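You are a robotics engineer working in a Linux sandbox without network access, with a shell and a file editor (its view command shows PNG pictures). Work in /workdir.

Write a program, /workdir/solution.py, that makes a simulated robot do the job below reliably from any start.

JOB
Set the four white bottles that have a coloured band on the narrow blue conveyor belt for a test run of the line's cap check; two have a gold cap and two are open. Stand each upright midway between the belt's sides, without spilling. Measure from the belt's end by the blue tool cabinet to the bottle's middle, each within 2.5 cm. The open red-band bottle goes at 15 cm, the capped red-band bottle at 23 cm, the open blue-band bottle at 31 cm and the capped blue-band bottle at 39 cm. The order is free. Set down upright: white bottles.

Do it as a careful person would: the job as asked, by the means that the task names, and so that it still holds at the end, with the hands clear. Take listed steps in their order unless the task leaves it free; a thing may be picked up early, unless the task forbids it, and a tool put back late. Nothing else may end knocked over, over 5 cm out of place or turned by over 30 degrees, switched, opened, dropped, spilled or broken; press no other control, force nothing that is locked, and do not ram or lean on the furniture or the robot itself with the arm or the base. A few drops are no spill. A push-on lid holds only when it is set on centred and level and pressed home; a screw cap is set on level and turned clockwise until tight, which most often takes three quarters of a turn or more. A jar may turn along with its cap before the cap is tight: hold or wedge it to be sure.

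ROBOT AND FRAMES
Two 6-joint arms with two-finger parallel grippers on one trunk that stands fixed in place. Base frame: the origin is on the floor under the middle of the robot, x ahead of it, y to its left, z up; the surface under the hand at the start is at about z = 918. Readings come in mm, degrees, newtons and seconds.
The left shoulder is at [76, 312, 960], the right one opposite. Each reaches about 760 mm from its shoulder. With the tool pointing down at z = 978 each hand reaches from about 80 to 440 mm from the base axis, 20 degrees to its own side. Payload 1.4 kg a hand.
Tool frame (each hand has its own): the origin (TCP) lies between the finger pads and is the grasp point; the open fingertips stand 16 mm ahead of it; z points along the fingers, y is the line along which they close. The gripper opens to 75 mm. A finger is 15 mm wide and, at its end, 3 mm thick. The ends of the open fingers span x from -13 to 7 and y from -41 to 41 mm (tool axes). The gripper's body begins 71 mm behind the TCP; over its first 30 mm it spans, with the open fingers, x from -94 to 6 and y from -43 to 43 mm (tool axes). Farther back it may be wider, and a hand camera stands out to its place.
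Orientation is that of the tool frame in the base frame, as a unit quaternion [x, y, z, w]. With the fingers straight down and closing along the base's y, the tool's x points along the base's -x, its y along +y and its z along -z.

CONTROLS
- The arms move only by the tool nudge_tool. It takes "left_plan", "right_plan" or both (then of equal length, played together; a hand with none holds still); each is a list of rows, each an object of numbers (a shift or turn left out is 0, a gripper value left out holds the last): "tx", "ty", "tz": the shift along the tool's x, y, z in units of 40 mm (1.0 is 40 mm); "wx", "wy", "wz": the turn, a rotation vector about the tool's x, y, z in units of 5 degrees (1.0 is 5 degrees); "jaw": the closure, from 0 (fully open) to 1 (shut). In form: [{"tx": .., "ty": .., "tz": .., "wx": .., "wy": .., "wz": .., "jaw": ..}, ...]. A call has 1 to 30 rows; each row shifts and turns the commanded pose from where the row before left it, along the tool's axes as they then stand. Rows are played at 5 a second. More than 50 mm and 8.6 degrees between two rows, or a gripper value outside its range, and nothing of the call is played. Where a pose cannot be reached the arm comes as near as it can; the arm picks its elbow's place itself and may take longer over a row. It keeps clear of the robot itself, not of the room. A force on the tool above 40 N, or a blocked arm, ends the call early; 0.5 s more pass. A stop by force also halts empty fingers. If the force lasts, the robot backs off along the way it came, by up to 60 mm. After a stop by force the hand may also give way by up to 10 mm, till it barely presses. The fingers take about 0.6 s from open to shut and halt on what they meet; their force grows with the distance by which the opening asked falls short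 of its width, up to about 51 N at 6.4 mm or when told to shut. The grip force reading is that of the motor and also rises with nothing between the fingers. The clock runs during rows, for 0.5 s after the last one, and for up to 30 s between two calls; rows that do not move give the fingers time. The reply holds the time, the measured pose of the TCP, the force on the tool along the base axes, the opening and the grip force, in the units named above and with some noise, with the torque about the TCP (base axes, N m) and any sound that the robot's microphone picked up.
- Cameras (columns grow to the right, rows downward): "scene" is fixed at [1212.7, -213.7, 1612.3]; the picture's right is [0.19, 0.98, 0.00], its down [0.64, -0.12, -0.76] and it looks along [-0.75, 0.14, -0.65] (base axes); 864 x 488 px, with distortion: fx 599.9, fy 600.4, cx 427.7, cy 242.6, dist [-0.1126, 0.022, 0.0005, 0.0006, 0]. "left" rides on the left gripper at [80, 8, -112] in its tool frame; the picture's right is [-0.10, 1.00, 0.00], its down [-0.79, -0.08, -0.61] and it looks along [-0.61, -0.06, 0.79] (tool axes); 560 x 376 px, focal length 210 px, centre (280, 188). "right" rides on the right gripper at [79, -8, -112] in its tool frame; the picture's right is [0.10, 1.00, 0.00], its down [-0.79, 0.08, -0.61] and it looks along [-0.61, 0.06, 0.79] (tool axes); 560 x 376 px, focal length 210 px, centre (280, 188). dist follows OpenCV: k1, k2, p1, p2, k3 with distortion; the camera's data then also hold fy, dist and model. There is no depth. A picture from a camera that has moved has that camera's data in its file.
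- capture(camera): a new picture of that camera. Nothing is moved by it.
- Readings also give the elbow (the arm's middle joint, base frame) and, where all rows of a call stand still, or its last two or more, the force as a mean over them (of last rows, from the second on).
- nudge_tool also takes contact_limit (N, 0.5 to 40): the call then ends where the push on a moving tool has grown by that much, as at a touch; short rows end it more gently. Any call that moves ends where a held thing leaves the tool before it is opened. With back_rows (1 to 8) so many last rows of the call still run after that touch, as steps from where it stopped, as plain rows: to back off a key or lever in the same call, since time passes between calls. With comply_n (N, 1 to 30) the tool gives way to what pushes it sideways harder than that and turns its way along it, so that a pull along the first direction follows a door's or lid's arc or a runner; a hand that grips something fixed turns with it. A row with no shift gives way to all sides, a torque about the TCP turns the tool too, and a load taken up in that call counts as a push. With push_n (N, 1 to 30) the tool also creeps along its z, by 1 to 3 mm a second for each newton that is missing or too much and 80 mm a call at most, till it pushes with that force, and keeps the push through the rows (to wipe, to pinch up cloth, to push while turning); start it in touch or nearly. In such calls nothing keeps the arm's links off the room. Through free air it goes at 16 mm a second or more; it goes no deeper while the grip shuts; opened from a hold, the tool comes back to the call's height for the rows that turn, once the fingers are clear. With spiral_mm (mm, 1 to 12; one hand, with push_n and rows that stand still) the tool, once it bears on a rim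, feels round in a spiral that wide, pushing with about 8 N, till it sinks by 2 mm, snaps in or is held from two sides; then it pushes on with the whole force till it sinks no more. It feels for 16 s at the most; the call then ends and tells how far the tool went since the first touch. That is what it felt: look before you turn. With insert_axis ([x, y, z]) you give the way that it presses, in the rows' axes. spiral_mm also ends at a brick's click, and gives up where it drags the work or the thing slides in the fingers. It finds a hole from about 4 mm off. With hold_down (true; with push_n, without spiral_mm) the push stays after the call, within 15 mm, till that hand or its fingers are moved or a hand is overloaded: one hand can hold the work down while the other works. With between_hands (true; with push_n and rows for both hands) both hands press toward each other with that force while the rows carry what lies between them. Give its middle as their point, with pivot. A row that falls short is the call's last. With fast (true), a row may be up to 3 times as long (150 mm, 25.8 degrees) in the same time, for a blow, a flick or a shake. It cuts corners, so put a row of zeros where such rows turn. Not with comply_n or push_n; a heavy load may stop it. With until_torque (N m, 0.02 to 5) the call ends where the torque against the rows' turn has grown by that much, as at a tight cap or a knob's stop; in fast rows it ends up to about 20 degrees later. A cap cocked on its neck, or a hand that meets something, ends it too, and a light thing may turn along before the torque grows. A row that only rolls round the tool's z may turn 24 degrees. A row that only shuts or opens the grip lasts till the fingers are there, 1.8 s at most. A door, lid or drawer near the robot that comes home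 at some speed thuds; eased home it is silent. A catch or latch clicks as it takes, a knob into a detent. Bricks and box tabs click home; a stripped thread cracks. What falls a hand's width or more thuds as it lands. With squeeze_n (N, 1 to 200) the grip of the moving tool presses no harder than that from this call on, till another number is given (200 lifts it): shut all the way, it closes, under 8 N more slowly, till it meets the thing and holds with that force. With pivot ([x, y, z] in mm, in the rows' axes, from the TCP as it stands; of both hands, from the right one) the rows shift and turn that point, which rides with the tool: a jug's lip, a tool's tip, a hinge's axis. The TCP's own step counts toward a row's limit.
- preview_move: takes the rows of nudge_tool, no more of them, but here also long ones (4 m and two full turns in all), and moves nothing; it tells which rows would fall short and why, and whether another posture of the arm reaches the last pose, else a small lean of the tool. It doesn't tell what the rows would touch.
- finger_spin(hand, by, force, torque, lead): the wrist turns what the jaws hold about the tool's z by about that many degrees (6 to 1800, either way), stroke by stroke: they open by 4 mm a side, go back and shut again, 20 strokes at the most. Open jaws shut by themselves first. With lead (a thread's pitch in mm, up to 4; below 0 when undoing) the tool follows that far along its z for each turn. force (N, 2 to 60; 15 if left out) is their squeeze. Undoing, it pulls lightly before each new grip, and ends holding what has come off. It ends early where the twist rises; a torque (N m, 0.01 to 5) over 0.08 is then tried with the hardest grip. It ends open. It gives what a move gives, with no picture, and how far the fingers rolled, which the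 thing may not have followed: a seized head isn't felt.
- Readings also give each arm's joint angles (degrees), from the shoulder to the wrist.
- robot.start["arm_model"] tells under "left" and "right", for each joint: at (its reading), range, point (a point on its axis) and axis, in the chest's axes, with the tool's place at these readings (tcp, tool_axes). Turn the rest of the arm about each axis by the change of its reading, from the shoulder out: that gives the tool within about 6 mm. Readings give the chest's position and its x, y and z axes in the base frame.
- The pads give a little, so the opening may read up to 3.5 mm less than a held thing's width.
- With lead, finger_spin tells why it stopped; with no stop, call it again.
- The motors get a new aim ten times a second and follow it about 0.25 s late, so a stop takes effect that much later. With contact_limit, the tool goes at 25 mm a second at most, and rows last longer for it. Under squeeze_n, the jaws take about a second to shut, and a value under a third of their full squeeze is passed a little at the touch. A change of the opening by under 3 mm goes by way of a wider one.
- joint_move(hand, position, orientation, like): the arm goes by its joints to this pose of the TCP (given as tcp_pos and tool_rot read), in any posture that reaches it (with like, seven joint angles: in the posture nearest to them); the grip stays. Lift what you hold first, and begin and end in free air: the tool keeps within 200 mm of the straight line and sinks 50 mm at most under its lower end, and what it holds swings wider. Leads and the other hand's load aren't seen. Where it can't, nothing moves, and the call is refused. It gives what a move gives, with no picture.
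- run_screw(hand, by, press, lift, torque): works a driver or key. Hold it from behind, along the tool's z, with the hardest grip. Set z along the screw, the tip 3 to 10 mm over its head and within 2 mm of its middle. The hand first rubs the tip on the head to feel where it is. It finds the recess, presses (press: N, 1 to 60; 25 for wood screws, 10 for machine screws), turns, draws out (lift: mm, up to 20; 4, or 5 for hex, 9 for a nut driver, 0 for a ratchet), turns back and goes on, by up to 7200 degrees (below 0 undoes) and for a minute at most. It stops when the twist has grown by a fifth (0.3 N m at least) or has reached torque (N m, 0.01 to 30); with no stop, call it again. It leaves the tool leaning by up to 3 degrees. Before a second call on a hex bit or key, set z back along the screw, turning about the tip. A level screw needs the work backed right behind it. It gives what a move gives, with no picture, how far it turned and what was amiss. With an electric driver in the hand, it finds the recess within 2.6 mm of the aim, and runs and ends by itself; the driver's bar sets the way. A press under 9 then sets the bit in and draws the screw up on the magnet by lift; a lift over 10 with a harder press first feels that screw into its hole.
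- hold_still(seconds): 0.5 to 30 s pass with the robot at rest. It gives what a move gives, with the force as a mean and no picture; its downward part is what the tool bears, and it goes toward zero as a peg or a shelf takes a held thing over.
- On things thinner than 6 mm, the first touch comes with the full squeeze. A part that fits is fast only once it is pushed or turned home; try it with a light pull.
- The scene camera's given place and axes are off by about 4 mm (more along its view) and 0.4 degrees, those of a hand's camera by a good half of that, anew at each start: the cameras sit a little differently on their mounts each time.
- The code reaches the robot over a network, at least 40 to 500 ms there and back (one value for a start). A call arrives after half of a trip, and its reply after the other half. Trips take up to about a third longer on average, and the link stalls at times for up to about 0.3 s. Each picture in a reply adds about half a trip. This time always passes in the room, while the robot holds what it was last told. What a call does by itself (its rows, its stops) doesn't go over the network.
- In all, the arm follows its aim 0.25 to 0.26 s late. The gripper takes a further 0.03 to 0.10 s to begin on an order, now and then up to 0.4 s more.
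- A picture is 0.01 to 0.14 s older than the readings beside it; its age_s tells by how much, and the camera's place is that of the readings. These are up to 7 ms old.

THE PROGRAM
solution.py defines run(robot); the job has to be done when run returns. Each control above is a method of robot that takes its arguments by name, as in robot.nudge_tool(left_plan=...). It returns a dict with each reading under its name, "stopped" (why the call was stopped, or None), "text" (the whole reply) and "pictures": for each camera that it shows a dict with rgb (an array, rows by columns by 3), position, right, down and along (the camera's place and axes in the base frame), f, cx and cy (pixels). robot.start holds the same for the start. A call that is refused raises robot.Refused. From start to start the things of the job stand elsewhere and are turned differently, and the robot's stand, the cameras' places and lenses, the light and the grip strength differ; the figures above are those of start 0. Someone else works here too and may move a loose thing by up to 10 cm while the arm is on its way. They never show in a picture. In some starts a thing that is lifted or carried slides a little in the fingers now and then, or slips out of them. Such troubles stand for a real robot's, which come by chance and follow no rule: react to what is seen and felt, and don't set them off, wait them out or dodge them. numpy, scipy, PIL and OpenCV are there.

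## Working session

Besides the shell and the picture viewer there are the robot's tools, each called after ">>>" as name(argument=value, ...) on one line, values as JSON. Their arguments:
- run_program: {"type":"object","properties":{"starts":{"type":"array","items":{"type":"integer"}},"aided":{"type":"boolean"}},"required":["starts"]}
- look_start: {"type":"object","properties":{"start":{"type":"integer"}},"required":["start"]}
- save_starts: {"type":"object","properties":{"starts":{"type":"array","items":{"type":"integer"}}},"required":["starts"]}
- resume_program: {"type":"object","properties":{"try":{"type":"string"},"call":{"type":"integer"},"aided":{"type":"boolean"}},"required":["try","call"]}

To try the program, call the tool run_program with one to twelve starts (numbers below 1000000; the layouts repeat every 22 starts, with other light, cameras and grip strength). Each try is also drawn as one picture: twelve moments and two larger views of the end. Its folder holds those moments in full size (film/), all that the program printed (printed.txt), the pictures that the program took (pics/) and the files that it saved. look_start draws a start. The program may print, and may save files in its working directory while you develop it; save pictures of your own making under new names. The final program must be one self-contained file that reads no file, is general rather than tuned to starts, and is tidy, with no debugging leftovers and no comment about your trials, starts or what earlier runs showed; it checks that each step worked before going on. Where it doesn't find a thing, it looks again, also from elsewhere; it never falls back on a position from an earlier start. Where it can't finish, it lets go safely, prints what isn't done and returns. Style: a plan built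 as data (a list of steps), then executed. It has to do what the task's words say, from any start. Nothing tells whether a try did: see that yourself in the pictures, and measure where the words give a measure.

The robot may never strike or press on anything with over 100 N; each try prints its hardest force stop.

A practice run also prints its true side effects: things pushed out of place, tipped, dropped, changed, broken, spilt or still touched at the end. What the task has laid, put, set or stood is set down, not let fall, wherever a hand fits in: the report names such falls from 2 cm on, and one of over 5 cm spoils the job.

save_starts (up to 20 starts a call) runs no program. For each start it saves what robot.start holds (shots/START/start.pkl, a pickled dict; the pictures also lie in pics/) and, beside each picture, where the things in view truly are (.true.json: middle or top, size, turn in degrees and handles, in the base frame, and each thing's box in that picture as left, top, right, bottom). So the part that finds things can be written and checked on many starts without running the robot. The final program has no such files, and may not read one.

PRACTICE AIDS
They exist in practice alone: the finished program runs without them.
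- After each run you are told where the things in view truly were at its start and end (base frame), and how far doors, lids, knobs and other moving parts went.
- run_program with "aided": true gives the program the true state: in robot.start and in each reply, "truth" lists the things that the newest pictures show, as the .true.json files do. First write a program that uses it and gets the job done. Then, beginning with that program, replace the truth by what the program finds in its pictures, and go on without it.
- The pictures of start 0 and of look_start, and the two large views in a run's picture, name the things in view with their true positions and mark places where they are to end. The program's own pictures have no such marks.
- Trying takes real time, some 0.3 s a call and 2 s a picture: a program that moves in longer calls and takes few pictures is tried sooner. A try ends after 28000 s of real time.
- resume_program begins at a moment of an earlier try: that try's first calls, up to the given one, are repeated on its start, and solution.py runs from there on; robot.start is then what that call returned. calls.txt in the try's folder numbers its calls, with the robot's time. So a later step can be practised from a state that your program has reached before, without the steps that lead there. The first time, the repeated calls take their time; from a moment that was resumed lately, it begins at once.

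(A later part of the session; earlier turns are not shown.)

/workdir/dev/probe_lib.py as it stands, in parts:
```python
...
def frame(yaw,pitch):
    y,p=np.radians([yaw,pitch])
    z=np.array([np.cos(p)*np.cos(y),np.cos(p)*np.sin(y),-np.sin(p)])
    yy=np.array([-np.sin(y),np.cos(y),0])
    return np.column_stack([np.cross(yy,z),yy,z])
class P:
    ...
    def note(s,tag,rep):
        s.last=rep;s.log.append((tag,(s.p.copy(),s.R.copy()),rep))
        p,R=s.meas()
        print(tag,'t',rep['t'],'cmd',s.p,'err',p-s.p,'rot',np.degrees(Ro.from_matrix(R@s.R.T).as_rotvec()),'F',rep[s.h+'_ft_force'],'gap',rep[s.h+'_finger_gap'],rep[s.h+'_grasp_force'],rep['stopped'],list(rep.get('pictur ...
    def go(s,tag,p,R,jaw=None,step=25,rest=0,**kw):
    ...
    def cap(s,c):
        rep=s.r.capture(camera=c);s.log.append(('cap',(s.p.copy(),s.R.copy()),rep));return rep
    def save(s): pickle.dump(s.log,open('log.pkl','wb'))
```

View /workdir/runs/004_start0/film.png

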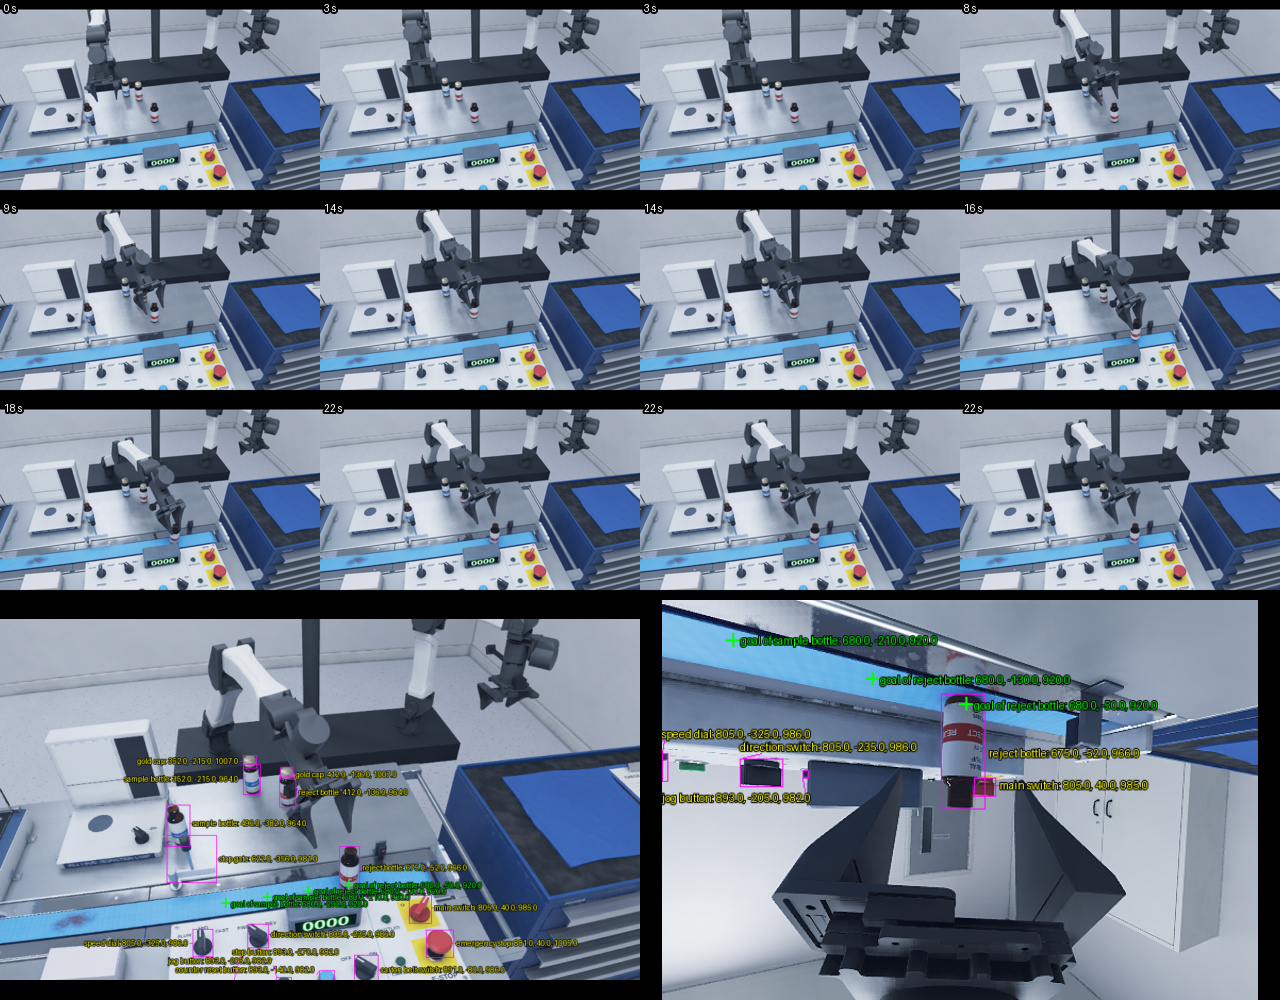

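```bash
cd /workdir; cat > dev/showlog.py <<'E'
import pickle,sys,numpy as np
L=pickle.load(open(sys.argv[1]+'/log.pkl','rb'))
for tag,cmd,rep in L:
    tr=rep.get('truth') or []
    pics=rep.get('pictures',{})
    print(tag,rep.get('t'),rep.get('right_tcp_pos'),{c:p['position'] for c,p in pics.items() if c=='right'},[(t['centre'],t['tilt']) for t in tr if 'reject bottle' in t['name']] if pics else '')
E
python3 dev/showlog.py runs/004_start0
python3 - <<'E'
import cv2,numpy as np
fs=['008','010','013','018','021','024']
ims=[cv2.imread(f'/workdir/runs/004_start0/pics/{f}_right.png')[::-1,::-1] for f in fs]
cv2.imwrite('/workdir/dev/v.png',np.vstack([np.hstack(ims[:3]),np.hstack(ims[3:])]))
E
```

```text
start 0.0 [496.4, -297.3, 1034.1] {'right': array([ 371.7, -305.9, 1095.1])} [([394.0, -157.0, 964.0], 0), ([545.0, -108.0, 964.0], 0)]
up 1.6 [493.0, -297.3, 1112.1] {} 
zero 2.4 [492.9, -297.2, 1111.7] {} 
zero 3.2 [492.9, -297.2, 1111.7] {} 
cap None None {} [([394.0, -157.0, 964.0], 0), ([545.0, -108.0, 964.0], 0)]
over 5.3 [487.7, -131.1, 1101.8] {} 
cap None None {'right': array([ 361.2, -187.5, 1095.5])} [([394.0, -157.0, 964.0], 0), ([545.0, -108.0, 964.0], 0)]
pre 6.4 [488.3, -130.7, 1050.5] {} 
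cap None None {'right': array([ 361.6, -187.4, 1044.2])} [([394.0, -157.0, 964.0], 0), ([545.0, -108.0, 964.0], 0)]
pre2 7.8 [501.1, -124.7, 997.9] {} 
cap None None {'right': array([ 374.8, -181.3,  989.3])} [([394.0, -157.0, 964.0], 0), ([545.0, -108.0, 964.0], 0)]
cap None None {} [([394.0, -157.0, 964.0], 0), ([545.0, -108.0, 964.0], 0)]
at 9.0 [540.8, -109.5, 979.4] {} 
cap None None {'right': array([ 414.2, -165.8,  973.2])} [([410.0, -138.0, 965.0], 0), ([545.0, -108.0, 964.0], 0)]
cap None None {} [([410.0, -138.0, 964.0], 0), ([545.0, -108.0, 964.0], 0)]
shut 12.9 [543.3, -108.7, 981.7] {} 
cap None None {'right': array([ 417.4, -165.8,  973.5])} [([412.0, -137.0, 964.0], 0), ([545.0, -106.0, 965.0], 0)]
lift 14.1 [539.5, -110.1, 1001.6] {} 
cap None None {'right': array([ 413. , -167.5, 1000. ])} [([412.0, -137.0, 964.0], 0), ([540.0, -108.0, 983.0], 3)]
cap None None {} [([412.0, -137.0, 964.0], 0), ([540.0, -108.0, 983.0], 3)]
overg 16.1 [675.7, -54.6, 1000.1] {} 
cap None None {'right': array([ 549. , -111.9,  995.7])} [([412.0, -136.0, 964.0], 0), ([683.0, -51.0, 999.0], 1)]
cap None None {} [([412.0, -136.0, 964.0], 0), ([683.0, -51.0, 999.0], 1)]
down 17.5 [676.2, -55.1, 988.5] {} 
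cap None None {'right': array([ 549.6, -112.3,  988.6])} [([412.0, -136.0, 964.0], 0), ([677.0, -52.0, 969.0], 3)]
cap None None {} [([412.0, -136.0, 964.0], 0), ([677.0, -52.0, 969.0], 3)]
hold 18.9 [676.2, -55.1, 988.4] {} 
open 20.7 [676.7, -55.0, 988.9] {} 
cap None None {'right': array([ 550.3, -112.1,  988.6])} [([412.0, -136.0, 964.0], 0), ([675.0, -52.0, 966.0], 0)]
back 22.0 [619.1, -77.3, 1006.9] {} 
cap None None {'right': array([ 491.5, -135.1, 1006.9])} [([412.0, -136.0, 964.0], 0), ([675.0, -52.0, 966.0], 0)]
cap None None {} [([412.0, -136.0, 964.0], 0), ([675.0, -52.0, 966.0], 0)]
```

View /workdir/dev/v.png

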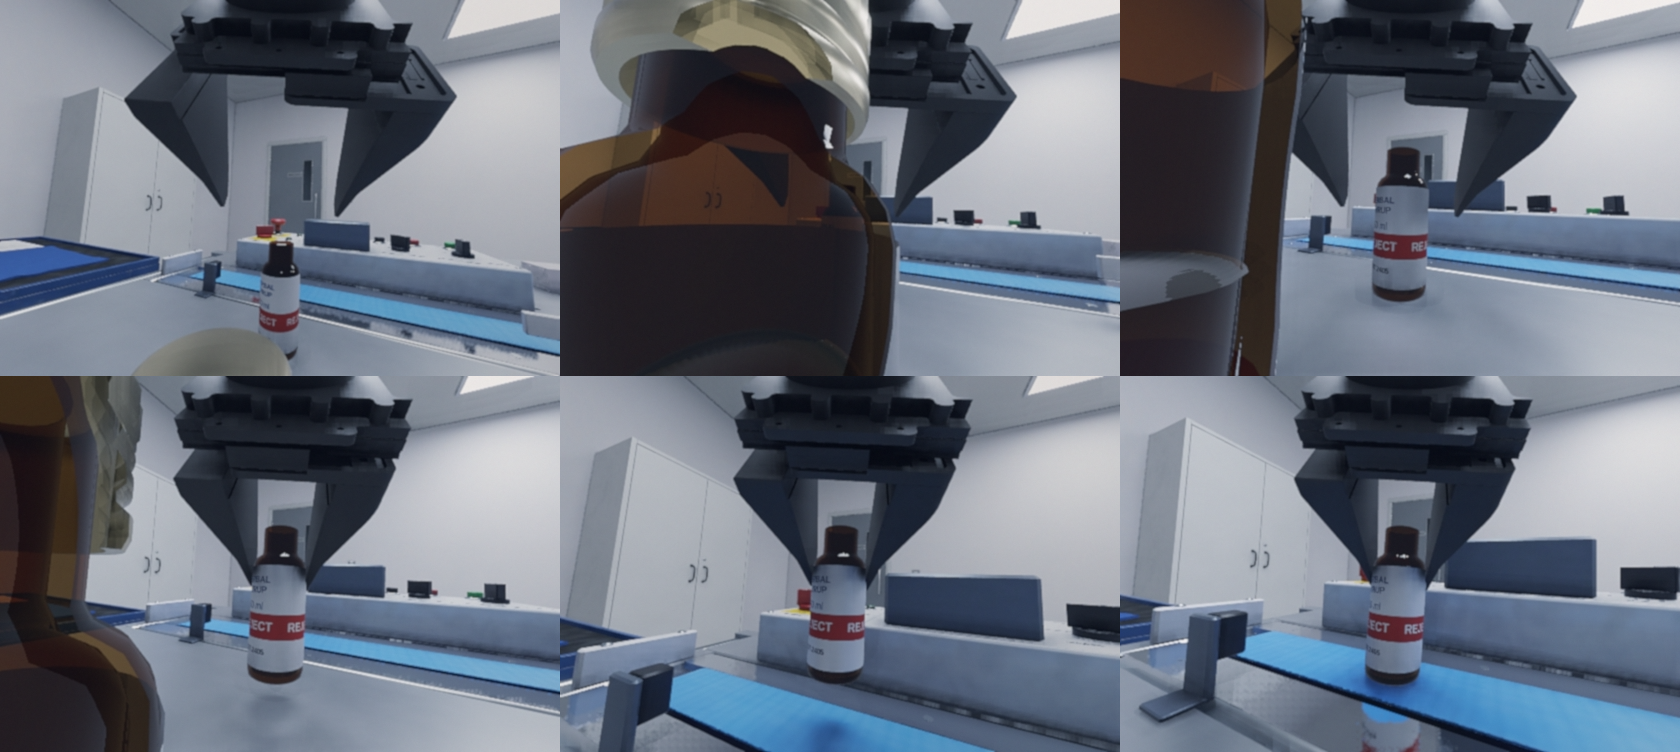

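```bash
cd /workdir; cat > dev/manh.py <<'E'
import pickle,sys,numpy as np,cv2
from scipy.spatial.transform import Rotation as Ro
np.set_printoptions(precision=2,suppress=True,linewidth=200)
LSD=cv2.createLineSegmentDetector(cv2.LSD_REFINE_STD)
def segs(p):
    g=cv2.cvtColor(p['rgb'],cv2.COLOR_RGB2GRAY)
    L=LSD.detect(g)[0].reshape(-1,4)
    ln=np.hypot(L[:,0]-L[:,2],L[:,1]-L[:,3]);k=ln>14
    return L[k],ln[k]
def rays(p,uv):
    return np.c_[(uv[:,0]+.5-p['cx'])/p['f'],(uv[:,1]+.5-p['cy'])/p['f'],np.ones(len(uv))]
def manh(p,yaw=0):
    L,ln=segs(p)
    C=np.array([p['right'],p['down'],p['along']]).T
    a=rays(p,L[:,:2])@C.T;b=rays(p,L[:,2:])@C.T
    n=np.cross(a,b);n/=np.linalg.norm(n,axis=1)[:,None]
    A=Ro.from_euler('z',yaw,degrees=True).as_matrix()
    g=np.radians(np.arange(-9,9.1,1.0));G=np.stack(np.meshgrid(g,g,g),-1).reshape(-1,3)
    Rs=Ro.from_rotvec(G).as_matrix()
    d=np.abs(np.einsum('gij,nj,ik->gnk',Rs,n,A,optimize=True)).min(2)
    sc=(np.exp(-(d/0.015)**2)*ln).sum(1)
    R=Rs[sc.argmax()]
    for s in [.02,.015,.01,.01,.008,.008]:
        m=n@R.T;e=m@A;k=np.abs(e).argmin(1);r=e[np.arange(len(e)),k]
        J=np.cross(m,A.T[k]);w=np.minimum(ln,120)**2/(1+(r/s)**2)**2
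        H=J.T@(J*w[:,None]);R=Ro.from_rotvec(-np.linalg.solve(H,J.T@(w*r))).as_matrix()@R
    return R,[int(ln[(k==i)&(np.abs(r)<.01)].sum()) for i in range(3)]
if __name__=='__main__':
    L=pickle.load(open(sys.argv[1]+'/log.pkl','rb'))
    for tag,cmd,rep in L:
        if 't' in rep: last=(tag,rep)
        for c,p in rep.get('pictures',{}).items():
            if c=='right':
                R,sup=manh(p);print(last[0],last[1]['right_joint angles'],np.degrees(Ro.from_matrix(R).as_rotvec()),sup)
    for s in range(24):
        d=pickle.load(open(f'shots/{s}/start.pkl','rb'))
        yaw=45 if s%22 in(5,6,13) else 0
        print(s,*[(np.degrees(Ro.from_matrix(r[0]).as_rotvec()),r[1]) for r in [manh(d['pictures'][c],yaw) for c in('right','left')]])
E
python3 dev/manh.py runs/004_start0 | sed 's/array//g'
```

```text
start [0.3, 21.3, 0.0, 68.6, 61.7, 89.7, -0.3] [ 0.57  0.5  -3.87] [213, 3082, 433]
over [21.4, 2.8, 0.0, 90.6, 29.2, 89.7, 0.5] [ 2.29  0.09 -1.8 ] [1353, 2339, 914]
pre [21.4, 2.2, 0.0, 102.9, 17.7, 89.7, 0.5] [ 2.31  0.11 -1.68] [986, 2078, 786]
pre2 [21.6, 6.3, 0.0, 111.4, 4.1, 90.0, 0.6] [ 2.38 -0.08 -2.13] [249, 1767, 173]
at [21.6, 16.6, 0.0, 102.4, 3.7, 89.9, 0.5] [ 2.35 -0.29 -1.94] [303, 2055, 515]
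shut [21.5, 16.7, 0.0, 102.4, 2.8, 89.8, 0.1] [ 2.37 -0.03 -1.87] [110, 2297, 813]
lift [21.5, 16.3, 0.0, 96.4, 12.1, 89.8, 0.1] [ 2.12  0.36 -2.12] [300, 2412, 344]
overg [21.7, 62.5, 0.0, 20.3, 41.7, 89.9, 0.1] [ 3.22 -2.22 -1.61] [641, 2310, 1102]
down [21.7, 62.5, 0.0, 22.4, 40.6, 89.9, 0.1] [ 2.05  0.31 -1.77] [735, 2240, 1059]
open [21.6, 62.5, 0.0, 22.5, 40.4, 89.9, 0.1] [ 2.07  0.27 -1.76] [643, 2546, 1018]
back [21.7, 38.2, 0.0, 61.7, 26.6, 89.9, 0.1] [ 1.88  0.5  -2.06] [659, 3024, 998]
0 (([ 0.57,  0.5 , -3.87]), [213, 3082, 433]) (([ 2.13, -3.14, -0.1 ]), [666, 2274, 963])
1 (([ 0.08, -1.33, -0.14]), [126, 3713, 958]) (([ 2.72, -2.64, -3.26]), [812, 2109, 1045])
2 (([ 0.6 ,  0.09, -1.92]), [358, 3434, 1188]) (([-0.35,  5.69,  2.37]), [2530, 917, 357])
3 (([ 1.56,  2.  , -0.78]), [632, 1343, 999]) (([ 0.22, -2.36,  3.09]), [1256, 1698, 627])
4 (([ 3.37, -0.76,  1.77]), [847, 2269, 796]) (([ 0.42,  0.02, -2.19]), [1278, 2138, 1125])
5 (([0.76, 3.03, 2.92]), [1314, 1211, 667]) (([ 1.37, -4.85, -4.35]), [627, 968, 986])
6 (([-1.62,  2.06,  1.14]), [1955, 897, 494]) (([-0.08,  1.23, -1.64]), [1020, 704, 470])
7 (([ 0.06, -0.04,  2.13]), [231, 3161, 753]) (([2.35, 0.18, 0.65]), [1026, 2126, 496])
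8 (([ 2.13, -0.39, -1.77]), [954, 2810, 885]) (([-1.03, -0.96, -0.37]), [430, 2242, 1365])
9 (([ 1.34,  1.94, -1.14]), [350, 3101, 962]) (([-0.14,  0.58,  2.23]), [659, 1933, 852])
10 (([-1.34,  1.75,  0.88]), [542, 2877, 768]) (([-1.07, -1.01, -2.95]), [549, 1910, 842])
11 (([3.  , 2.68, 0.67]), [601, 2413, 809]) (([ 0.62, -0.41, -4.11]), [996, 1732, 886])
12 (([-2.2 , -2.37,  2.06]), [465, 2766, 1011]) (([-0.13, -3.56, -4.65]), [762, 1935, 1032])
13 (([ 0.11, -1.56,  0.12]), [767, 1420, 352]) (([-3.7 ,  1.24, -2.07]), [681, 1388, 772])
14 (([-1.29, -4.16,  2.48]), [310, 3154, 507]) (([-2.83,  0.83, -0.15]), [590, 2299, 542])
15 (([ 1.11, -0.14,  1.91]), [281, 3373, 610]) (([3.07, 2.48, 0.58]), [2384, 610, 338])
16 (([-0.55, -1.48,  1.24]), [198, 3278, 937]) (([ 1.26,  0.25, -2.14]), [612, 2473, 894])
17 (([ 1.18, -1.88, -1.02]), [518, 3326, 1094]) (([ 0.6 ,  3.21, -1.95]), [1074, 2012, 1001])
18 (([-0.2 , -0.04, -0.91]), [907, 2803, 886]) (([ 1.51, -1.31, -1.53]), [279, 1501, 1286])
19 (([-0.79, -3.09, -1.53]), [361, 2775, 1394]) (([ 1.6 , -0.39, -0.18]), [743, 1829, 927])
20 (([ 1.95,  3.57, -2.25]), [575, 3251, 1049]) (([ 0.26, -1.1 , -2.48]), [899, 1782, 998])
21 (([0.38, 0.25, 1.02]), [469, 3305, 693]) (([-1.53,  2.39,  0.4 ]), [1024, 2196, 1130])
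22 (([ 0.91, -0.77, -3.41]), [114, 3270, 787]) (([ 2.21, -3.34,  0.2 ]), [690, 2193, 971])
23 (([ 0.3 , -1.43,  0.19]), [73, 3644, 661]) (([ 2.54, -2.58, -3.6 ]), [571, 2486, 1079])
```

```bash
cd /workdir; cat > dev/p2.py <<'E'
def run(robot):
    a=P(robot,'right')
    def az(p): return np.degrees(np.arctan2(p[1]+300,p[0]-60))
    def hold(t):
        a.note('hold',robot.hold_still(seconds=t))
    try:
        caps=[t['centre'] for t in robot.start['truth'] if t['name']=='gold cap']
        b=np.array(min(caps,key=lambda c:c[0]));b[2]=972
        a.go('up',a.p+[-30,0,70],a.R)
        yaw=az(b);R=frame(yaw,32)
        d=np.array([np.cos(np.radians(yaw)),np.sin(np.radians(yaw)),0])
        a.go('over',b-45*d+[0,0,130],R);a.cap('right')
        a.go('pre2',b-45*d+[0,0,20],R);a.cap('right')
        a.go('at',b+[0,0,4],R,step=10);a.cap('right')
        a.go('shut',a.p,R,jaw=1.0,rest=2,squeeze_n=30);a.cap('right')
        a.go('lift',a.p+[0,0,140],R);a.cap('right');hold(1);a.cap('right')
        for y,st in[(-130,25),(-210,10)]:
            g=np.array([680,y,972.]);R=frame(az(g),32)
            a.go('hi',g+[-60,0,120],R,step=st);a.cap('right');hold(1);a.cap('right')
            a.go('overg',g+[0,0,50],R,step=st);a.cap('right');hold(1);a.cap('right');hold(1);a.cap('right')
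            for k in range(5):
                a.go('dn',a.p+[0,0,-6],R,step=3);a.cap('right')
            for dd in([4,0,0],[4,0,0],[-4,0,0],[-4,0,0],[0,4,0],[0,4,0],[0,-4,0],[0,-4,0]):
                a.go('lat',a.p+dd,R,step=4,rest=1);a.cap('right')
            for k in range(8):
                a.go('dn',a.p+[0,0,-5],R,step=2.5,rest=2);a.cap('right')
            a.go('up',a.p+[0,0,60],R,step=10);a.cap('right')
    finally: a.save()
E
cat dev/probe_lib.py dev/p2.py > solution.py
cat > dev/showlog2.py <<'E'
import pickle,sys,numpy as np
sys.path.insert(0,'dev')
from manh import *
np.set_printoptions(precision=1,suppress=True,linewidth=200)
L=pickle.load(open(sys.argv[1]+'/log.pkl','rb'))
for tag,cmd,rep in L[1:]:
    if 't' in rep: last=(tag,rep);continue
    p=rep['pictures']['right'];r=last[1];tcp=np.array(r['right_tcp_pos'])
    bs=[t for t in rep['truth'] if 'bottle' in t['name']]
    b=min(bs,key=lambda t:np.linalg.norm(t['centre']-tcp)) if bs else dict(centre=tcp*np.nan,tilt=0)
    R,_=manh(p)
    print('%-6s'%last[0],cmd[0].round(),'rd-cmd',tcp-cmd[0],'bot',np.array(b['centre']),b['tilt'],'bot-rd',b['centre']-tcp,'rot',np.degrees(Ro.from_matrix(R).as_rotvec()),'F',np.array(r.get('right_mean force',r['right_ft_force'])),r['right_finger_gap'])
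E
```

```text
(no output)
```

>>> run_program(starts=[12], aided=true)

```text
start 12: the program ran to its end; ended at 96 s after 121 calls; force stops 0; side effects: reject bottle is still touched; picture: runs/005_start12/film.png
truly, at the start (base frame, mm): sample bottle middle [491.0, -459.0, 964.0], turned -158.0 degrees; belt's tail end top [680.0, -290.0, 920.0], turned -180.0 degrees; sample bottle middle [420.0, -283.0, 964.0], turned -159.0 degrees; reject bottle middle [318.0, -176.0, 964.0], turned -29.0 degrees; reject bottle middle [498.0, -130.0, 964.0], turned -119.0 degrees; gold cap middle [420.0, -283.0, 1007.0], turned -159.0 degrees; stop gate middle [622.0, -456.0, 981.0], turned to 0.0 degrees (shut 0.0, open 90.0); gold cap middle [318.0, -176.0, 1007.0], turned -29.0 degrees; inspection lamp switch middle [500.0, -562.0, 951.0], turned to 0.0 degrees (shut 0.0, open 90.0); direction switch middle [805.0, -335.0, 986.0], turned to 0.0 degrees (shut 0.0, open 90.0); speed dial middle [805.0, -425.0, 986.0], turned to 45.0 degrees (shut 0.0, open 90.0); microfibre cloth middle [549.0, 499.0, 893.0]; main switch middle [805.0, -60.0, 985.0], turned to 90.0 degrees (shut 0.0, open 90.0); jog button middle [893.0, -305.0, 982.0], slid to -0.0 (shut 0.0, open 4.0); counter reset button middle [893.0, -240.0, 982.0], slid to -0.0 (shut 0.0, open 4.0); stop button middle [893.0, -370.0, 982.0], slid to -0.0 (shut 0.0, open 4.0)
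truly, at the end (base frame, mm): sample bottle middle [491.0, -459.0, 964.0], turned -158.0 degrees; belt's tail end top [680.0, -290.0, 920.0], turned -180.0 degrees; sample bottle middle [420.0, -283.0, 964.0], turned -159.0 degrees; reject bottle middle [671.0, -208.0, 988.0], turned -52.0 degrees; reject bottle middle [498.0, -130.0, 964.0], turned -119.0 degrees; gold cap middle [675.0, -206.0, 1030.0], turned -52.0 degrees; direction switch middle [805.0, -335.0, 986.0], turned to 0.0 degrees (shut 0.0, open 90.0); main switch middle [805.0, -60.0, 985.0], turned to 90.0 degrees (shut 0.0, open 90.0); carton belt switch middle [891.0, -180.0, 986.0], turned to 0.0 degrees (shut 0.0, open 90.0); counter reset button middle [893.0, -240.0, 982.0], slid to -0.0 (shut 0.0, open 4.0); jog button middle [893.0, -305.0, 982.0], slid to -0.0 (shut 0.0, open 4.0); stop gate middle [622.0, -456.0, 981.0], turned to 0.0 degrees (shut 0.0, open 90.0); emergency stop middle [881.0, -60.0, 1005.0], slid to 0.0 (shut 0.0, open 8.0); speed dial middle [805.0, -425.0, 986.0], turned to 45.0 degrees (shut 0.0, open 90.0); gold cap middle [420.0, -283.0, 1007.0], turned -159.0 degrees; stop button middle [893.0, -370.0, 982.0], slid to -0.0 (shut 0.0, open 4.0)
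truly, parts that move: stop gate turns from 0 (shut) to 90 (open) degrees: 0 at the start, 0 to 0 on the way, 0 at the end; inspection lamp switch turns from 0 (shut) to 90 (open) degrees: 0 at the start, 0 to 0 on the way, 0 at the end; direction switch turns from 0 (shut) to 90 (open) degrees: 0 at the start, 0 to 0 on the way, 0 at the end; speed dial turns from 0 (shut) to 90 (open) degrees: 45 at the start, 45 to 45 on the way, 45 at the end; main switch turns from 0 (shut) to 90 (open) degrees: 90 at the start, 90 to 90 on the way, 90 at the end; jog button slides from 0 (shut) to 4 (open) mm: -0 at the start, -0 to -0 on the way, -0 at the end; counter reset button slides from 0 (shut) to 4 (open) mm: -0 at the start, -0 to -0 on the way, -0 at the end; stop button slides from 0 (shut) to 4 (open) mm: -0 at the start, -0 to -0 on the way, -0 at the end
 -0.3] F [1.1, 2.1, 1.7] gap 34.2 31.6 None []
dn t 68.3 cmd [ 680. -210. 1010.] err [-5.3  0.2 -4.4] rot [-0.2  1.7 -0.3] F [3.0, 0.2, 1.9] gap 34.2 31.0 None []
dn t 69.5 cmd [ 680. -210. 1004.] err [-5.3  0.1 -3.4] rot [-0.2  1.7 -0.3] F [2.1, 1.2, 1.4] gap 34.2 31.6 None []
dn t 70.7 cmd [ 680. -210.  998.] err [-5.   0.1 -3.9] rot [-0.2  1.7 -0.3] F [3.4, 0.6, 2.0] gap 34.2 31.4 None []
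dn t 71.9 cmd [ 680. -210.  992.] err [-5.7  0.2 -5.7] rot [-0.2  1.8 -0.3] F [-1.4, -0.3, -0.9] gap 34.2 31.5 None []
lat t 73.0 cmd [ 684. -210.  992.] err [-6.1  0.3 -5.2] rot [-0.2  1.5 -0.3] F [-6.5, 0.0, -2.2] gap 34.2 31.6 None []
lat t 74.2 cmd [ 688. -210.  992.] err [-5.3  0.7 -3.7] rot [-0.1  1.3 -0.4] F [-7.2, -0.4, -2.3] gap 34.2 31.4 None []
lat t 75.4 cmd [ 684. -210.  992.] err [-2.9  0.5 -7. ] rot [-0.2  1.8 -0.3] F [5.3, 0.7, 0.7] gap 34.2 31.0 None []
lat t 76.6 cmd [ 680. -210.  992.] err [-0.5  0.6 -8.6] rot [-0.2  1.4 -0.3] F [8.0, 1.1, 0.9] gap 34.2 31.4 None []
lat t 77.7 cmd [ 680. -206.  992.] err [-1.1 -1.2 -8.4] rot [-0.1  1.4 -0.1] F [5.5, -0.3, 0.2] gap 34.2 30.6 None []
lat t 78.9 cmd [ 680. -202.  992.] err [-1.3 -3.5 -8.5] rot [-0.2  1.4 -0.2] F [-0.4, -1.1, -1.7] gap 34.2 30.9 None []
lat t 80.1 cmd [ 680. -206.  992.] err [-1.3 -1.  -8.5] rot [-0.2  1.4 -0.2] F [7.0, 0.6, 0.1] gap 34.2 31.1 None []
lat t 81.3 cmd [ 680. -210.  992.] err [-0.9  1.2 -8.4] rot [-0.3  1.4 -0.4] F [6.0, 1.8, 1.3] gap 34.2 31.1 None []
dn t 82.8 cmd [ 680. -210.  987.] err [-0.9  1.3 -3.7] rot [-0.2  1.  -0.3] F [6.4, 1.6, 1.9] gap 34.2 31.5 None []
dn t 84.4 cmd [ 680. -210.  982.] err [1.3 1.2 0.7] rot [ 0.   0.1 -0.3] F [6.9, 1.5, 1.6] gap 34.2 31.2 None []
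dn t 86.0 cmd [ 680. -210.  977.] err [2.3 1.6 5.3] rot [ 0.1 -0.6 -0.2] F [4.9, 0.8, 2.3] gap 34.2 31.7 None []
dn t 87.6 cmd [ 680. -210.  972.] err [ 3.1  1.8 10. ] rot [ 0.1 -1.3 -0.3] F [4.9, 0.7, 2.7] gap 34.2 31.4 None []
dn t 89.2 cmd [ 680. -210.  967.] err [ 4.6  1.8 14.7] rot [ 0.3 -1.7 -0.3] F [3.9, 2.6, 3.2] gap 34.2 31.2 None []
dn t 90.8 cmd [ 680. -210.  962.] err [ 6.   2.1 19.4] rot [ 0.4 -2.7 -0.1] F [5.4, 1.1, 2.9] gap 34.2 30.8 None []
dn t 92.3 cmd [ 680. -210.  957.] err [ 7.1  2.  23.9] rot [ 0.5 -3.3 -0.2] F [4.2, 0.6, 3.1] gap 34.2 31.2 None []
dn t 93.9 cmd [ 680. -210.  952.] err [ 9.   2.5 28.5] rot [ 0.6 -4.1 -0.3] F [5.3, 1.1, 4.1] gap 34.2 31.3 None []
up t 95.9 cmd [ 680. -210. 1012.] err [-5.   0.1 -8.1] rot [-0.3  1.7 -0.2] F [-7.3, -0.8, -4.7] gap 34.2 31.4 None []
```

```bash
cd /workdir; python3 dev/showlog2.py runs/005_start12 | sed 's/  */ /g; s/\. / /g; s/\.\]/]/g' | cut -c1-150
```

```text
over [ 277 -195 1102] rd-cmd [-1.7 -1.5 3.5] bot [ 318 -176 964] 0 bot-rd [ 42.3 21 -141.5] rot [-1.6 -3.8 0.2] F [ 1.4 -1.5 2.6] 75.1
pre2 [ 277 -195 992] rd-cmd [ 0.9 -0.5 0.5] bot [ 318 -176 964] 0 bot-rd [ 39.7 20 -28.5] rot [-1.6 -3.7 0.3] F [0.5 1.3 2.7] 75.1
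at [ 318 -176 976] rd-cmd [-0.6 -0.6 2.2] bot [ 318 -176 964] 0 bot-rd [ 0.6 0.6 -14.2] rot [-1.7 -3.7 0.6] F [-1.9 1 1.7] 75.1
shut [ 318 -176 976] rd-cmd [-0.1 0 1.5] bot [ 317 -173 965] 0 bot-rd [ -0.9 3 -12.5] rot [-1.8 -3.6 0.2] F [-0.2 0.2 1.2] 34.6
lift [ 318 -176 1116] rd-cmd [-3 -2.9 -7.6] bot [ 312 -176 1095] 1 bot-rd [ -3 2.9 -13.4] rot [-1.8 -3.8 0.5] F [-1.4 0 -5.2] 34.6
hold [ 318 -176 1116] rd-cmd [-2.7 -2.4 -8.1] bot [ 313 -175 1095] 2 bot-rd [ -2.3 3.4 -12.9] rot [-1.9 -3.7 0.5] F [-1.3 -0.2 -4.1] 34.6
hi [ 620 -130 1092] rd-cmd [-5.5 2 -5.3] bot [ 612 -124 1071] 2 bot-rd [ -2.5 4 -15.7] rot [-2.4 -2.9 0.6] F [-11.1 -3.4 -8.3] 34.2
hold [ 620 -130 1092] rd-cmd [-5.4 2 -5.1] bot [ 612 -124 1071] 2 bot-rd [ -2.6 4 -15.9] rot [-2.2 -2.9 0.8] F [-6.9 -2 -4.7] 34.2
overg [ 680 -130 1022] rd-cmd [ -7.7 -0.9 -10.2] bot [ 669 -128 995] 3 bot-rd [ -3.3 2.9 -16.8] rot [-2.3 -2.8 0.8] F [-9.7 -2.2 -3.9] 34.2
hold [ 680 -130 1022] rd-cmd [ -7.7 -1 -10.1] bot [ 669 -128 996] 3 bot-rd [ -3.3 3 -15.9] rot [-2.4 -2.8 0.7] F [-7 -1.3 -2.9] 34.2
hold [ 680 -130 1022] rd-cmd [ -7.6 -1 -10 ] bot [ 669 -128 996] 3 bot-rd [ -3.4 3 -16 ] rot [-2.3 -2.8 0.9] F [-6.6 -1.5 -2.9] 34.2
dn [ 680 -130 1016] rd-cmd [-4.7 -0.3 -3.8] bot [ 673 -127 996] 2 bot-rd [ -2.3 3.3 -16.2] rot [-2.4 -2.8 0.7] F [2.2 1.6 1.6] 34.2
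dn [ 680 -130 1010] rd-cmd [-5.7 -0.5 -8.5] bot [ 672 -127 985] 3 bot-rd [ -2.3 3.5 -16.5] rot [-2.4 -2.8 0.7] F [3.3 1.9 1.2] 34.2
dn [ 680 -130 1004] rd-cmd [-4.8 -0.6 -7.3] bot [ 673 -127 980] 3 bot-rd [ -2.2 3.6 -16.7] rot [-2.3 -2.8 0.7] F [2.8 0.3 1.1] 34.2
dn [ 680 -130 998] rd-cmd [-4.9 -0.7 -9.4] bot [ 672 -128 972] 3 bot-rd [ -3.1 2.7 -16.6] rot [-2.4 -2.8 0.6] F [3 0.7 0.3] 34.2
dn [ 680 -130 992] rd-cmd [-4.2 -0.2 -7.4] bot [ 673 -127 968] 3 bot-rd [ -2.8 3.2 -16.6] rot [-2.4 -2.8 0.7] F [4.3 0.8 0.9] 34.2
lat [ 684 -130 992] rd-cmd [-6.6 -0.3 -6.1] bot [ 674 -127 970] 3 bot-rd [ -3.4 3.3 -15.9] rot [-2.4 -2.8 0.6] F [-8 -1.8 -2.9] 34.2
lat [ 688 -130 992] rd-cmd [-4.7 1.1 -5.5] bot [ 681 -126 970] 2 bot-rd [ -2.3 2.9 -16.5] rot [-2.4 -2.8 0.6] F [-7.1 -1.3 -2.8] 34.2
lat [ 684 -130 992] rd-cmd [-1.6 0.8 -8 ] bot [ 680 -126 967] 2 bot-rd [ -2.4 3.2 -17 ] rot [-2.4 -2.7 0.6] F [14 4.2 3.3] 34.2
lat [ 680 -130 992] rd-cmd [ 0.7 1 -8.7] bot [ 679 -126 967] 2 bot-rd [ -1.7 3 -16.3] rot [-2.4 -2.7 0.5] F [8.2 2 1.1] 34.2
lat [ 680 -126 992] rd-cmd [ 0.2 -1 -8.6] bot [ 679 -126 967] 2 bot-rd [ -1.2 1 -16.4] rot [-2.4 -2.8 0.4] F [ 3.2 0.9 -0.9] 34.2
lat [ 680 -122 992] rd-cmd [-0.4 -3.2 -8.7] bot [ 678 -125 967] 2 bot-rd [ -1.6 0.2 -16.3] rot [-2.4 -2.8 0.4] F [-2.2 -1.4 -2.4] 34.2
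lat [ 680 -126 992] rd-cmd [ 0 -0.5 -8.7] bot [ 678 -125 967] 2 bot-rd [ -2 1.5 -16.3] rot [-2.4 -2.8 0.4] F [ 2.2 0.9 -0.7] 34.2
lat [ 680 -130 992] rd-cmd [ 0.4 1.5 -8.6] bot [ 678 -125 967] 2 bot-rd [ -2.4 3.5 -16.4] rot [-2.4 -2.7 0.6] F [6.5 2.9 1.1] 34.2
dn [ 680 -130 987] rd-cmd [-0.1 1.3 -3.9] bot [ 678 -125 967] 2 bot-rd [ -1.9 3.7 -16.1] rot [-2.4 -2.8 0.6] F [8.5 2.9 2.4] 34.2
dn [ 680 -130 982] rd-cmd [1.3 1.7 0.6] bot [ 679 -125 967] 1 bot-rd [ -2.3 3.3 -15.6] rot [-2.4 -2.8 0.4] F [8.2 2.6 3.1] 34.2
dn [ 680 -130 977] rd-cmd [2.2 1.8 5.4] bot [ 680 -124 967] 1 bot-rd [ -2.2 4.2 -15.4] rot [-2.4 -2.8 0.4] F [4.5 1.7 2.8] 34.2
dn [ 680 -130 972] rd-cmd [ 3.4 2.1 10.2] bot [ 682 -124 967] 2 bot-rd [ -1.4 3.9 -15.2] rot [-2.4 -2.8 0.4] F [8.6 3.2 4 ] 34.2
dn [ 680 -130 967] rd-cmd [ 4.1 2.4 14.8] bot [ 683 -124 967] 2 bot-rd [ -1.1 3.6 -14.8] rot [-2.4 -2.8 0.2] F [6 2.1 4 ] 34.2
dn [ 680 -130 962] rd-cmd [ 4.8 2.6 19.8] bot [ 683 -124 967] 1 bot-rd [ -1.8 3.4 -14.8] rot [-2.4 -2.8 0.3] F [6.5 1.9 4 ] 34.2
dn [ 680 -130 957] rd-cmd [ 6.7 3.6 24.2] bot [ 685 -123 967] 1 bot-rd [ -1.7 3.4 -14.2] rot [-2.4 -2.9 0.2] F [6.2 1.6 4.6] 34.2
dn [ 680 -130 952] rd-cmd [ 8.5 3.9 28.7] bot [ 687 -123 967] 1 bot-rd [ -1.5 3.1 -13.7] rot [-2.3 -2.9 0.2] F [5.3 1.5 5 ] 34.2
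up [ 680 -130 1012] rd-cmd [-3.5 0.3 -2.9] bot [ 673 -127 993] 5 bot-rd [ -3.5 2.7 -16.1] rot [-2.4 -2.8 0.6] F [-9.1 -1.8 -3.2] 34.2
hi [ 620 -210 1092] rd-cmd [ 1.6 1.3 -12.5] bot [ 617 -206 1064] 6 bot-rd [ -4.6 2.7 -15.5] rot [-2.5 -2.6 0.7] F [7.9 1.8 2.5] 34.2
hold [ 620 -210 1092] rd-cmd [ 1.5 1.2 -12.8] bot [ 617 -206 1064] 6 bot-rd [ -4.5 2.8 -15.2] rot [-2.5 -2.6 0.7] F [ 3.6 1 -0.3] 34.2
overg [ 680 -210 1022] rd-cmd [-8.6 0.3 -8.7] bot [ 667 -208 998] 7 bot-rd [ -4.4 1.7 -15.3] rot [-2.5 -2.4 0.7] F [-10.4 -1.2 -4.1] 34.2
hold [ 680 -210 1022] rd-cmd [-8.6 0.2 -8.5] bot [ 667 -208 998] 7 bot-rd [ -4.4 1.8 -15.5] rot [-2.5 -2.4 0.7] F [-7.1 -0.7 -3.4] 34.2
hold [ 680 -210 1022] rd-cmd [-8.5 0.2 -8.4] bot [ 667 -208 998] 7 bot-rd [ -4.5 1.8 -15.6] rot [-2.5 -2.4 0.6] F [-7.1 -0.7 -3 ] 34.2
dn [ 680 -210 1016] rd-cmd [-5.1 0.6 -1.2] bot [ 671 -207 999] 6 bot-rd [ -3.9 2.4 -15.8] rot [-2.5 -2.4 0.5] F [1.1 2.1 1.7] 34.2
dn [ 680 -210 1010] rd-cmd [-5.3 0.2 -4.4] bot [ 670 -207 990] 6 bot-rd [ -4.7 2.8 -15.6] rot [-2.5 -2.4 0.6] F [3 0.2 1.9] 34.2
dn [ 680 -210 1004] rd-cmd [-5.3 0.1 -3.4] bot [ 671 -208 985] 6 bot-rd [ -3.7 1.9 -15.6] rot [-2.5 -2.4 0.6] F [2.1 1.2 1.4] 34.2
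dn [ 680 -210 998] rd-cmd [-5 0.1 -3.9] bot [ 671 -208 978] 6 bot-rd [ -4 1.9 -16.1] rot [-2.5 -2.4 0.6] F [3.4 0.6 2 ] 34.2
dn [ 680 -210 992] rd-cmd [-5.7 0.2 -5.7] bot [ 670 -208 971] 6 bot-rd [ -4.3 1.8 -15.3] rot [-2.5 -2.4 0.6] F [-1.4 -0.3 -0.9] 34.2
lat [ 684 -210 992] rd-cmd [-6.1 0.3 -5.2] bot [ 674 -208 971] 6 bot-rd [ -3.9 1.7 -15.8] rot [-2.5 -2.4 0.6] F [-6.5 0 -2.2] 34.2
lat [ 688 -210 992] rd-cmd [-5.3 0.7 -3.7] bot [ 679 -207 973] 6 bot-rd [ -3.7 2.3 -15.3] rot [-2.6 -2.4 0.5] F [-7.2 -0.4 -2.3] 34.2
lat [ 684 -210 992] rd-cmd [-2.9 0.5 -7 ] bot [ 677 -207 969] 6 bot-rd [ -4.1 2.5 -16 ] rot [-2.4 -2.5 0.8] F [5.3 0.7 0.7] 34.2
lat [ 680 -210 992] rd-cmd [-0.5 0.6 -8.6] bot [ 675 -208 968] 6 bot-rd [ -4.5 1.4 -15.4] rot [-2.5 -2.4 0.7] F [8 1.1 0.9] 34.2
lat [ 680 -206 992] rd-cmd [-1.1 -1.2 -8.4] bot [ 675 -208 968] 6 bot-rd [ -3.9 -0.8 -15.6] rot [-2.5 -2.4 0.5] F [ 5.5 -0.3 0.2] 34.2
lat [ 680 -202 992] rd-cmd [-1.3 -3.5 -8.5] bot [ 675 -206 968] 6 bot-rd [ -3.7 -0.5 -15.5] rot [-2.5 -2.4 0.5] F [-0.4 -1.1 -1.7] 34.2
lat [ 680 -206 992] rd-cmd [-1.3 -1 -8.5] bot [ 675 -206 968] 6 bot-rd [ -3.7 1 -15.5] rot [-2.5 -2.4 0.6] F [7 0.6 0.1] 34.2
lat [ 680 -210 992] rd-cmd [-0.9 1.2 -8.4] bot [ 675 -206 968] 6 bot-rd [ -4.1 2.8 -15.6] rot [-2.5 -2.4 0.7] F [6 1.8 1.3] 34.2
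dn [ 680 -210 987] rd-cmd [-0.9 1.3 -3.7] bot [ 675 -206 968] 5 bot-rd [ -4.1 2.7 -15.3] rot [-2.5 -2.4 0.7] F [7.4 1.2 1.8] 34.2
dn [ 680 -210 982] rd-cmd [1.3 1.2 0.7] bot [ 678 -206 967] 4 bot-rd [ -3.3 2.8 -15.7] rot [-2.5 -2.5 0.7] F [8 1.6 2.4] 34.2
dn [ 680 -210 977] rd-cmd [2.3 1.6 5.3] bot [ 679 -206 967] 4 bot-rd [ -3.3 2.4 -15.3] rot [-2.4 -2.5 0.7] F [4.8 1.1 1.9] 34.2
dn [ 680 -210 972] rd-cmd [ 3.1 1.8 10 ] bot [ 680 -206 967] 3 bot-rd [ -3.1 2.2 -15 ] rot [-2.5 -2.5 0.6] F [6.7 1.3 2.6] 34.2
dn [ 680 -210 967] rd-cmd [ 4.6 1.8 14.7] bot [ 682 -206 967] 2 bot-rd [ -2.6 2.2 -14.7] rot [-2.5 -2.5 0.4] F [4.5 1.3 3.3] 34.2
dn [ 680 -210 962] rd-cmd [ 6 2.1 19.4] bot [ 683 -205 967] 2 bot-rd [ -3 2.9 -14.4] rot [-2.5 -2.5 0.4] F [5 1.4 3.9] 34.2
dn [ 680 -210 957] rd-cmd [ 7.1 2 23.9] bot [ 685 -205 967] 1 bot-rd [ -2.1 3 -13.9] rot [-2.5 -2.5 0.3] F [4 1.2 3.7] 34.2
dn [ 680 -210 952] rd-cmd [ 9 2.5 28.5] bot [ 687 -205 967] 1 bot-rd [ -2 2.5 -13.5] rot [-2.5 -2.6 0.3] F [5 1.3 4.7] 34.2
up [ 680 -210 1012] rd-cmd [-5 0.1 -8.1] bot [ 671 -208 988] 6 bot-rd [ -4 1.9 -15.9] rot [-2.6 -2.4 0.6] F [-7.3 -0.8 -4.7] 34.2
```

```bash
cd /workdir; cat > dev/common.py <<'E'
import pickle,json,sys,numpy as np,cv2
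from scipy.spatial.transform import Rotation as Ro
np.set_printoptions(precision=1,suppress=True,linewidth=200)
def load(s): return pickle.load(open(f'/workdir/shots/{s}/start.pkl','rb'))
def truth(s):
    T={}
    for s2 in {s,s%22}:
      for c in ['scene','right','left']:
        for t in json.load(open(f'/workdir/shots/{s2}/pics/000_{c}.true.json'))['things']:
            T[(t['name'],tuple(t.get('centre',t.get('top',[]))))]=t
    return list(T.values())
def line(things):
    b=[t for t in things if t['name'].startswith("belt's")][0]
    a=np.radians(b['yaw']+90);u=np.array([np.cos(a),np.sin(a),0]);v=np.array([u[1],-u[0],0])
    o=np.array(b['top'])-290*u;o[2]=0
    return o,u,v
def tbottles(things):
    out={}
    caps=[t['centre'] for t in things if t['name']=='gold cap']
    for t in things:
        if t['name'] in('reject bottle','sample bottle'):
            c=np.array(t['centre']);cap=any(np.linalg.norm(c-k)<48 for k in caps)
            out[('red' if t['name'][0]=='r' else 'blue',cap)]=c
    return out
def proj(p,X):
    C=np.array([p['right'],p['down'],p['along']]);Y=(np.asarray(X,float)-p['position'])@C.T
    x,y=Y[...,0]/Y[...,2],Y[...,1]/Y[...,2]
    if 'dist' in p:
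        k1,k2,p1,p2,k3=p['dist'];r=x*x+y*y;g=1+r*(k1+r*(k2+r*k3))
        x,y=x*g+2*p1*x*y+p2*(r+2*x*x),y*g+p1*(r+2*y*y)+2*p2*x*y
    return np.stack([p['f']*x+p['cx']-.5,p.get('fy',p['f'])*y+p['cy']-.5],-1)
def corrected(p,tcp,R):
    q=dict(p)
    for k in('right','down','along'): q[k]=R@p[k]
    q['position']=np.array(tcp)+R@(p['position']-np.array(tcp));return q
E
python3 - <<'E'
import sys;sys.path.insert(0,'/workdir/dev')
from common import *
from manh import manh
ims=[]
for s in [0,1,2,4,7,9,14,18,20]:
    d=load(s);o,u,v=line(truth(s));p=d['pictures']['scene']
    U,V=np.meshgrid(np.arange(-70,130,.8),np.arange(-90,110,.8))
    X=o+U[...,None]*u+V[...,None]*v+[0,0,920]
    m=proj(p,X).astype(np.float32);im=cv2.remap(p['rgb'],m,None,cv2.INTER_CUBIC)
    im[(abs(U)<.5)&(abs(V)<45)]=(255,0,0);im[(abs(abs(V)-28)<.41)&(U%20<8)]=(255,255,0)
    cv2.putText(im,str(s),(5,20),0,.7,(255,0,0),2);ims.append(im)
top=np.vstack([np.hstack(ims[:3]),np.hstack(ims[3:6]),np.hstack(ims[6:])])
# bottle elevation views
out=[]
for run,tag in [('004_start0','at'),('005_start12','at')]:
    L=pickle.load(open(f'/workdir/runs/{run}/log.pkl','rb'))
    i=[k for k,l in enumerate(L) if l[0]==tag][0];tcp=np.array(L[i][2]['right_tcp_pos']);rep=L[i+1][2];p=rep['pictures']['right']
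    q=corrected(p,tcp,manh(p)[0])
    b=min([t for t in rep['truth'] if 'bottle' in t['name']],key=lambda t:np.linalg.norm(t['centre']-tcp))
    c=np.array(b['centre']);c[2]=918;w=c-q['position'];w[2]=0;w/=np.linalg.norm(w);r=np.array([w[1],-w[0],0])
    A,H=np.meshgrid(np.arange(-30,30,1/6.25),np.arange(110,-10,-1/6.25))
    im=cv2.remap(p['rgb'],proj(q,c+A[...,None]*r+H[...,None]*[0,0,1]).astype(np.float32),None,cv2.INTER_CUBIC)
    im=(255*(im/255.)**.6).astype(np.uint8)
    for h in range(0,101,10): cv2.line(im,(0,int((110-h)*6.25)),(50,int((110-h)*6.25)),(255,0,0));cv2.putText(im,str(h),(0,int((110-h)*6.25)),0,.5,(255,0,0))
    out.append(im[:750]);print(q['position']-c)
cv2.imwrite('/workdir/dev/v.png',np.hstack([top]+out)[...,::-1])
E
```

```text
[-132.59  -53.16   52.34]
[-119.66  -66.41   46.66]
```

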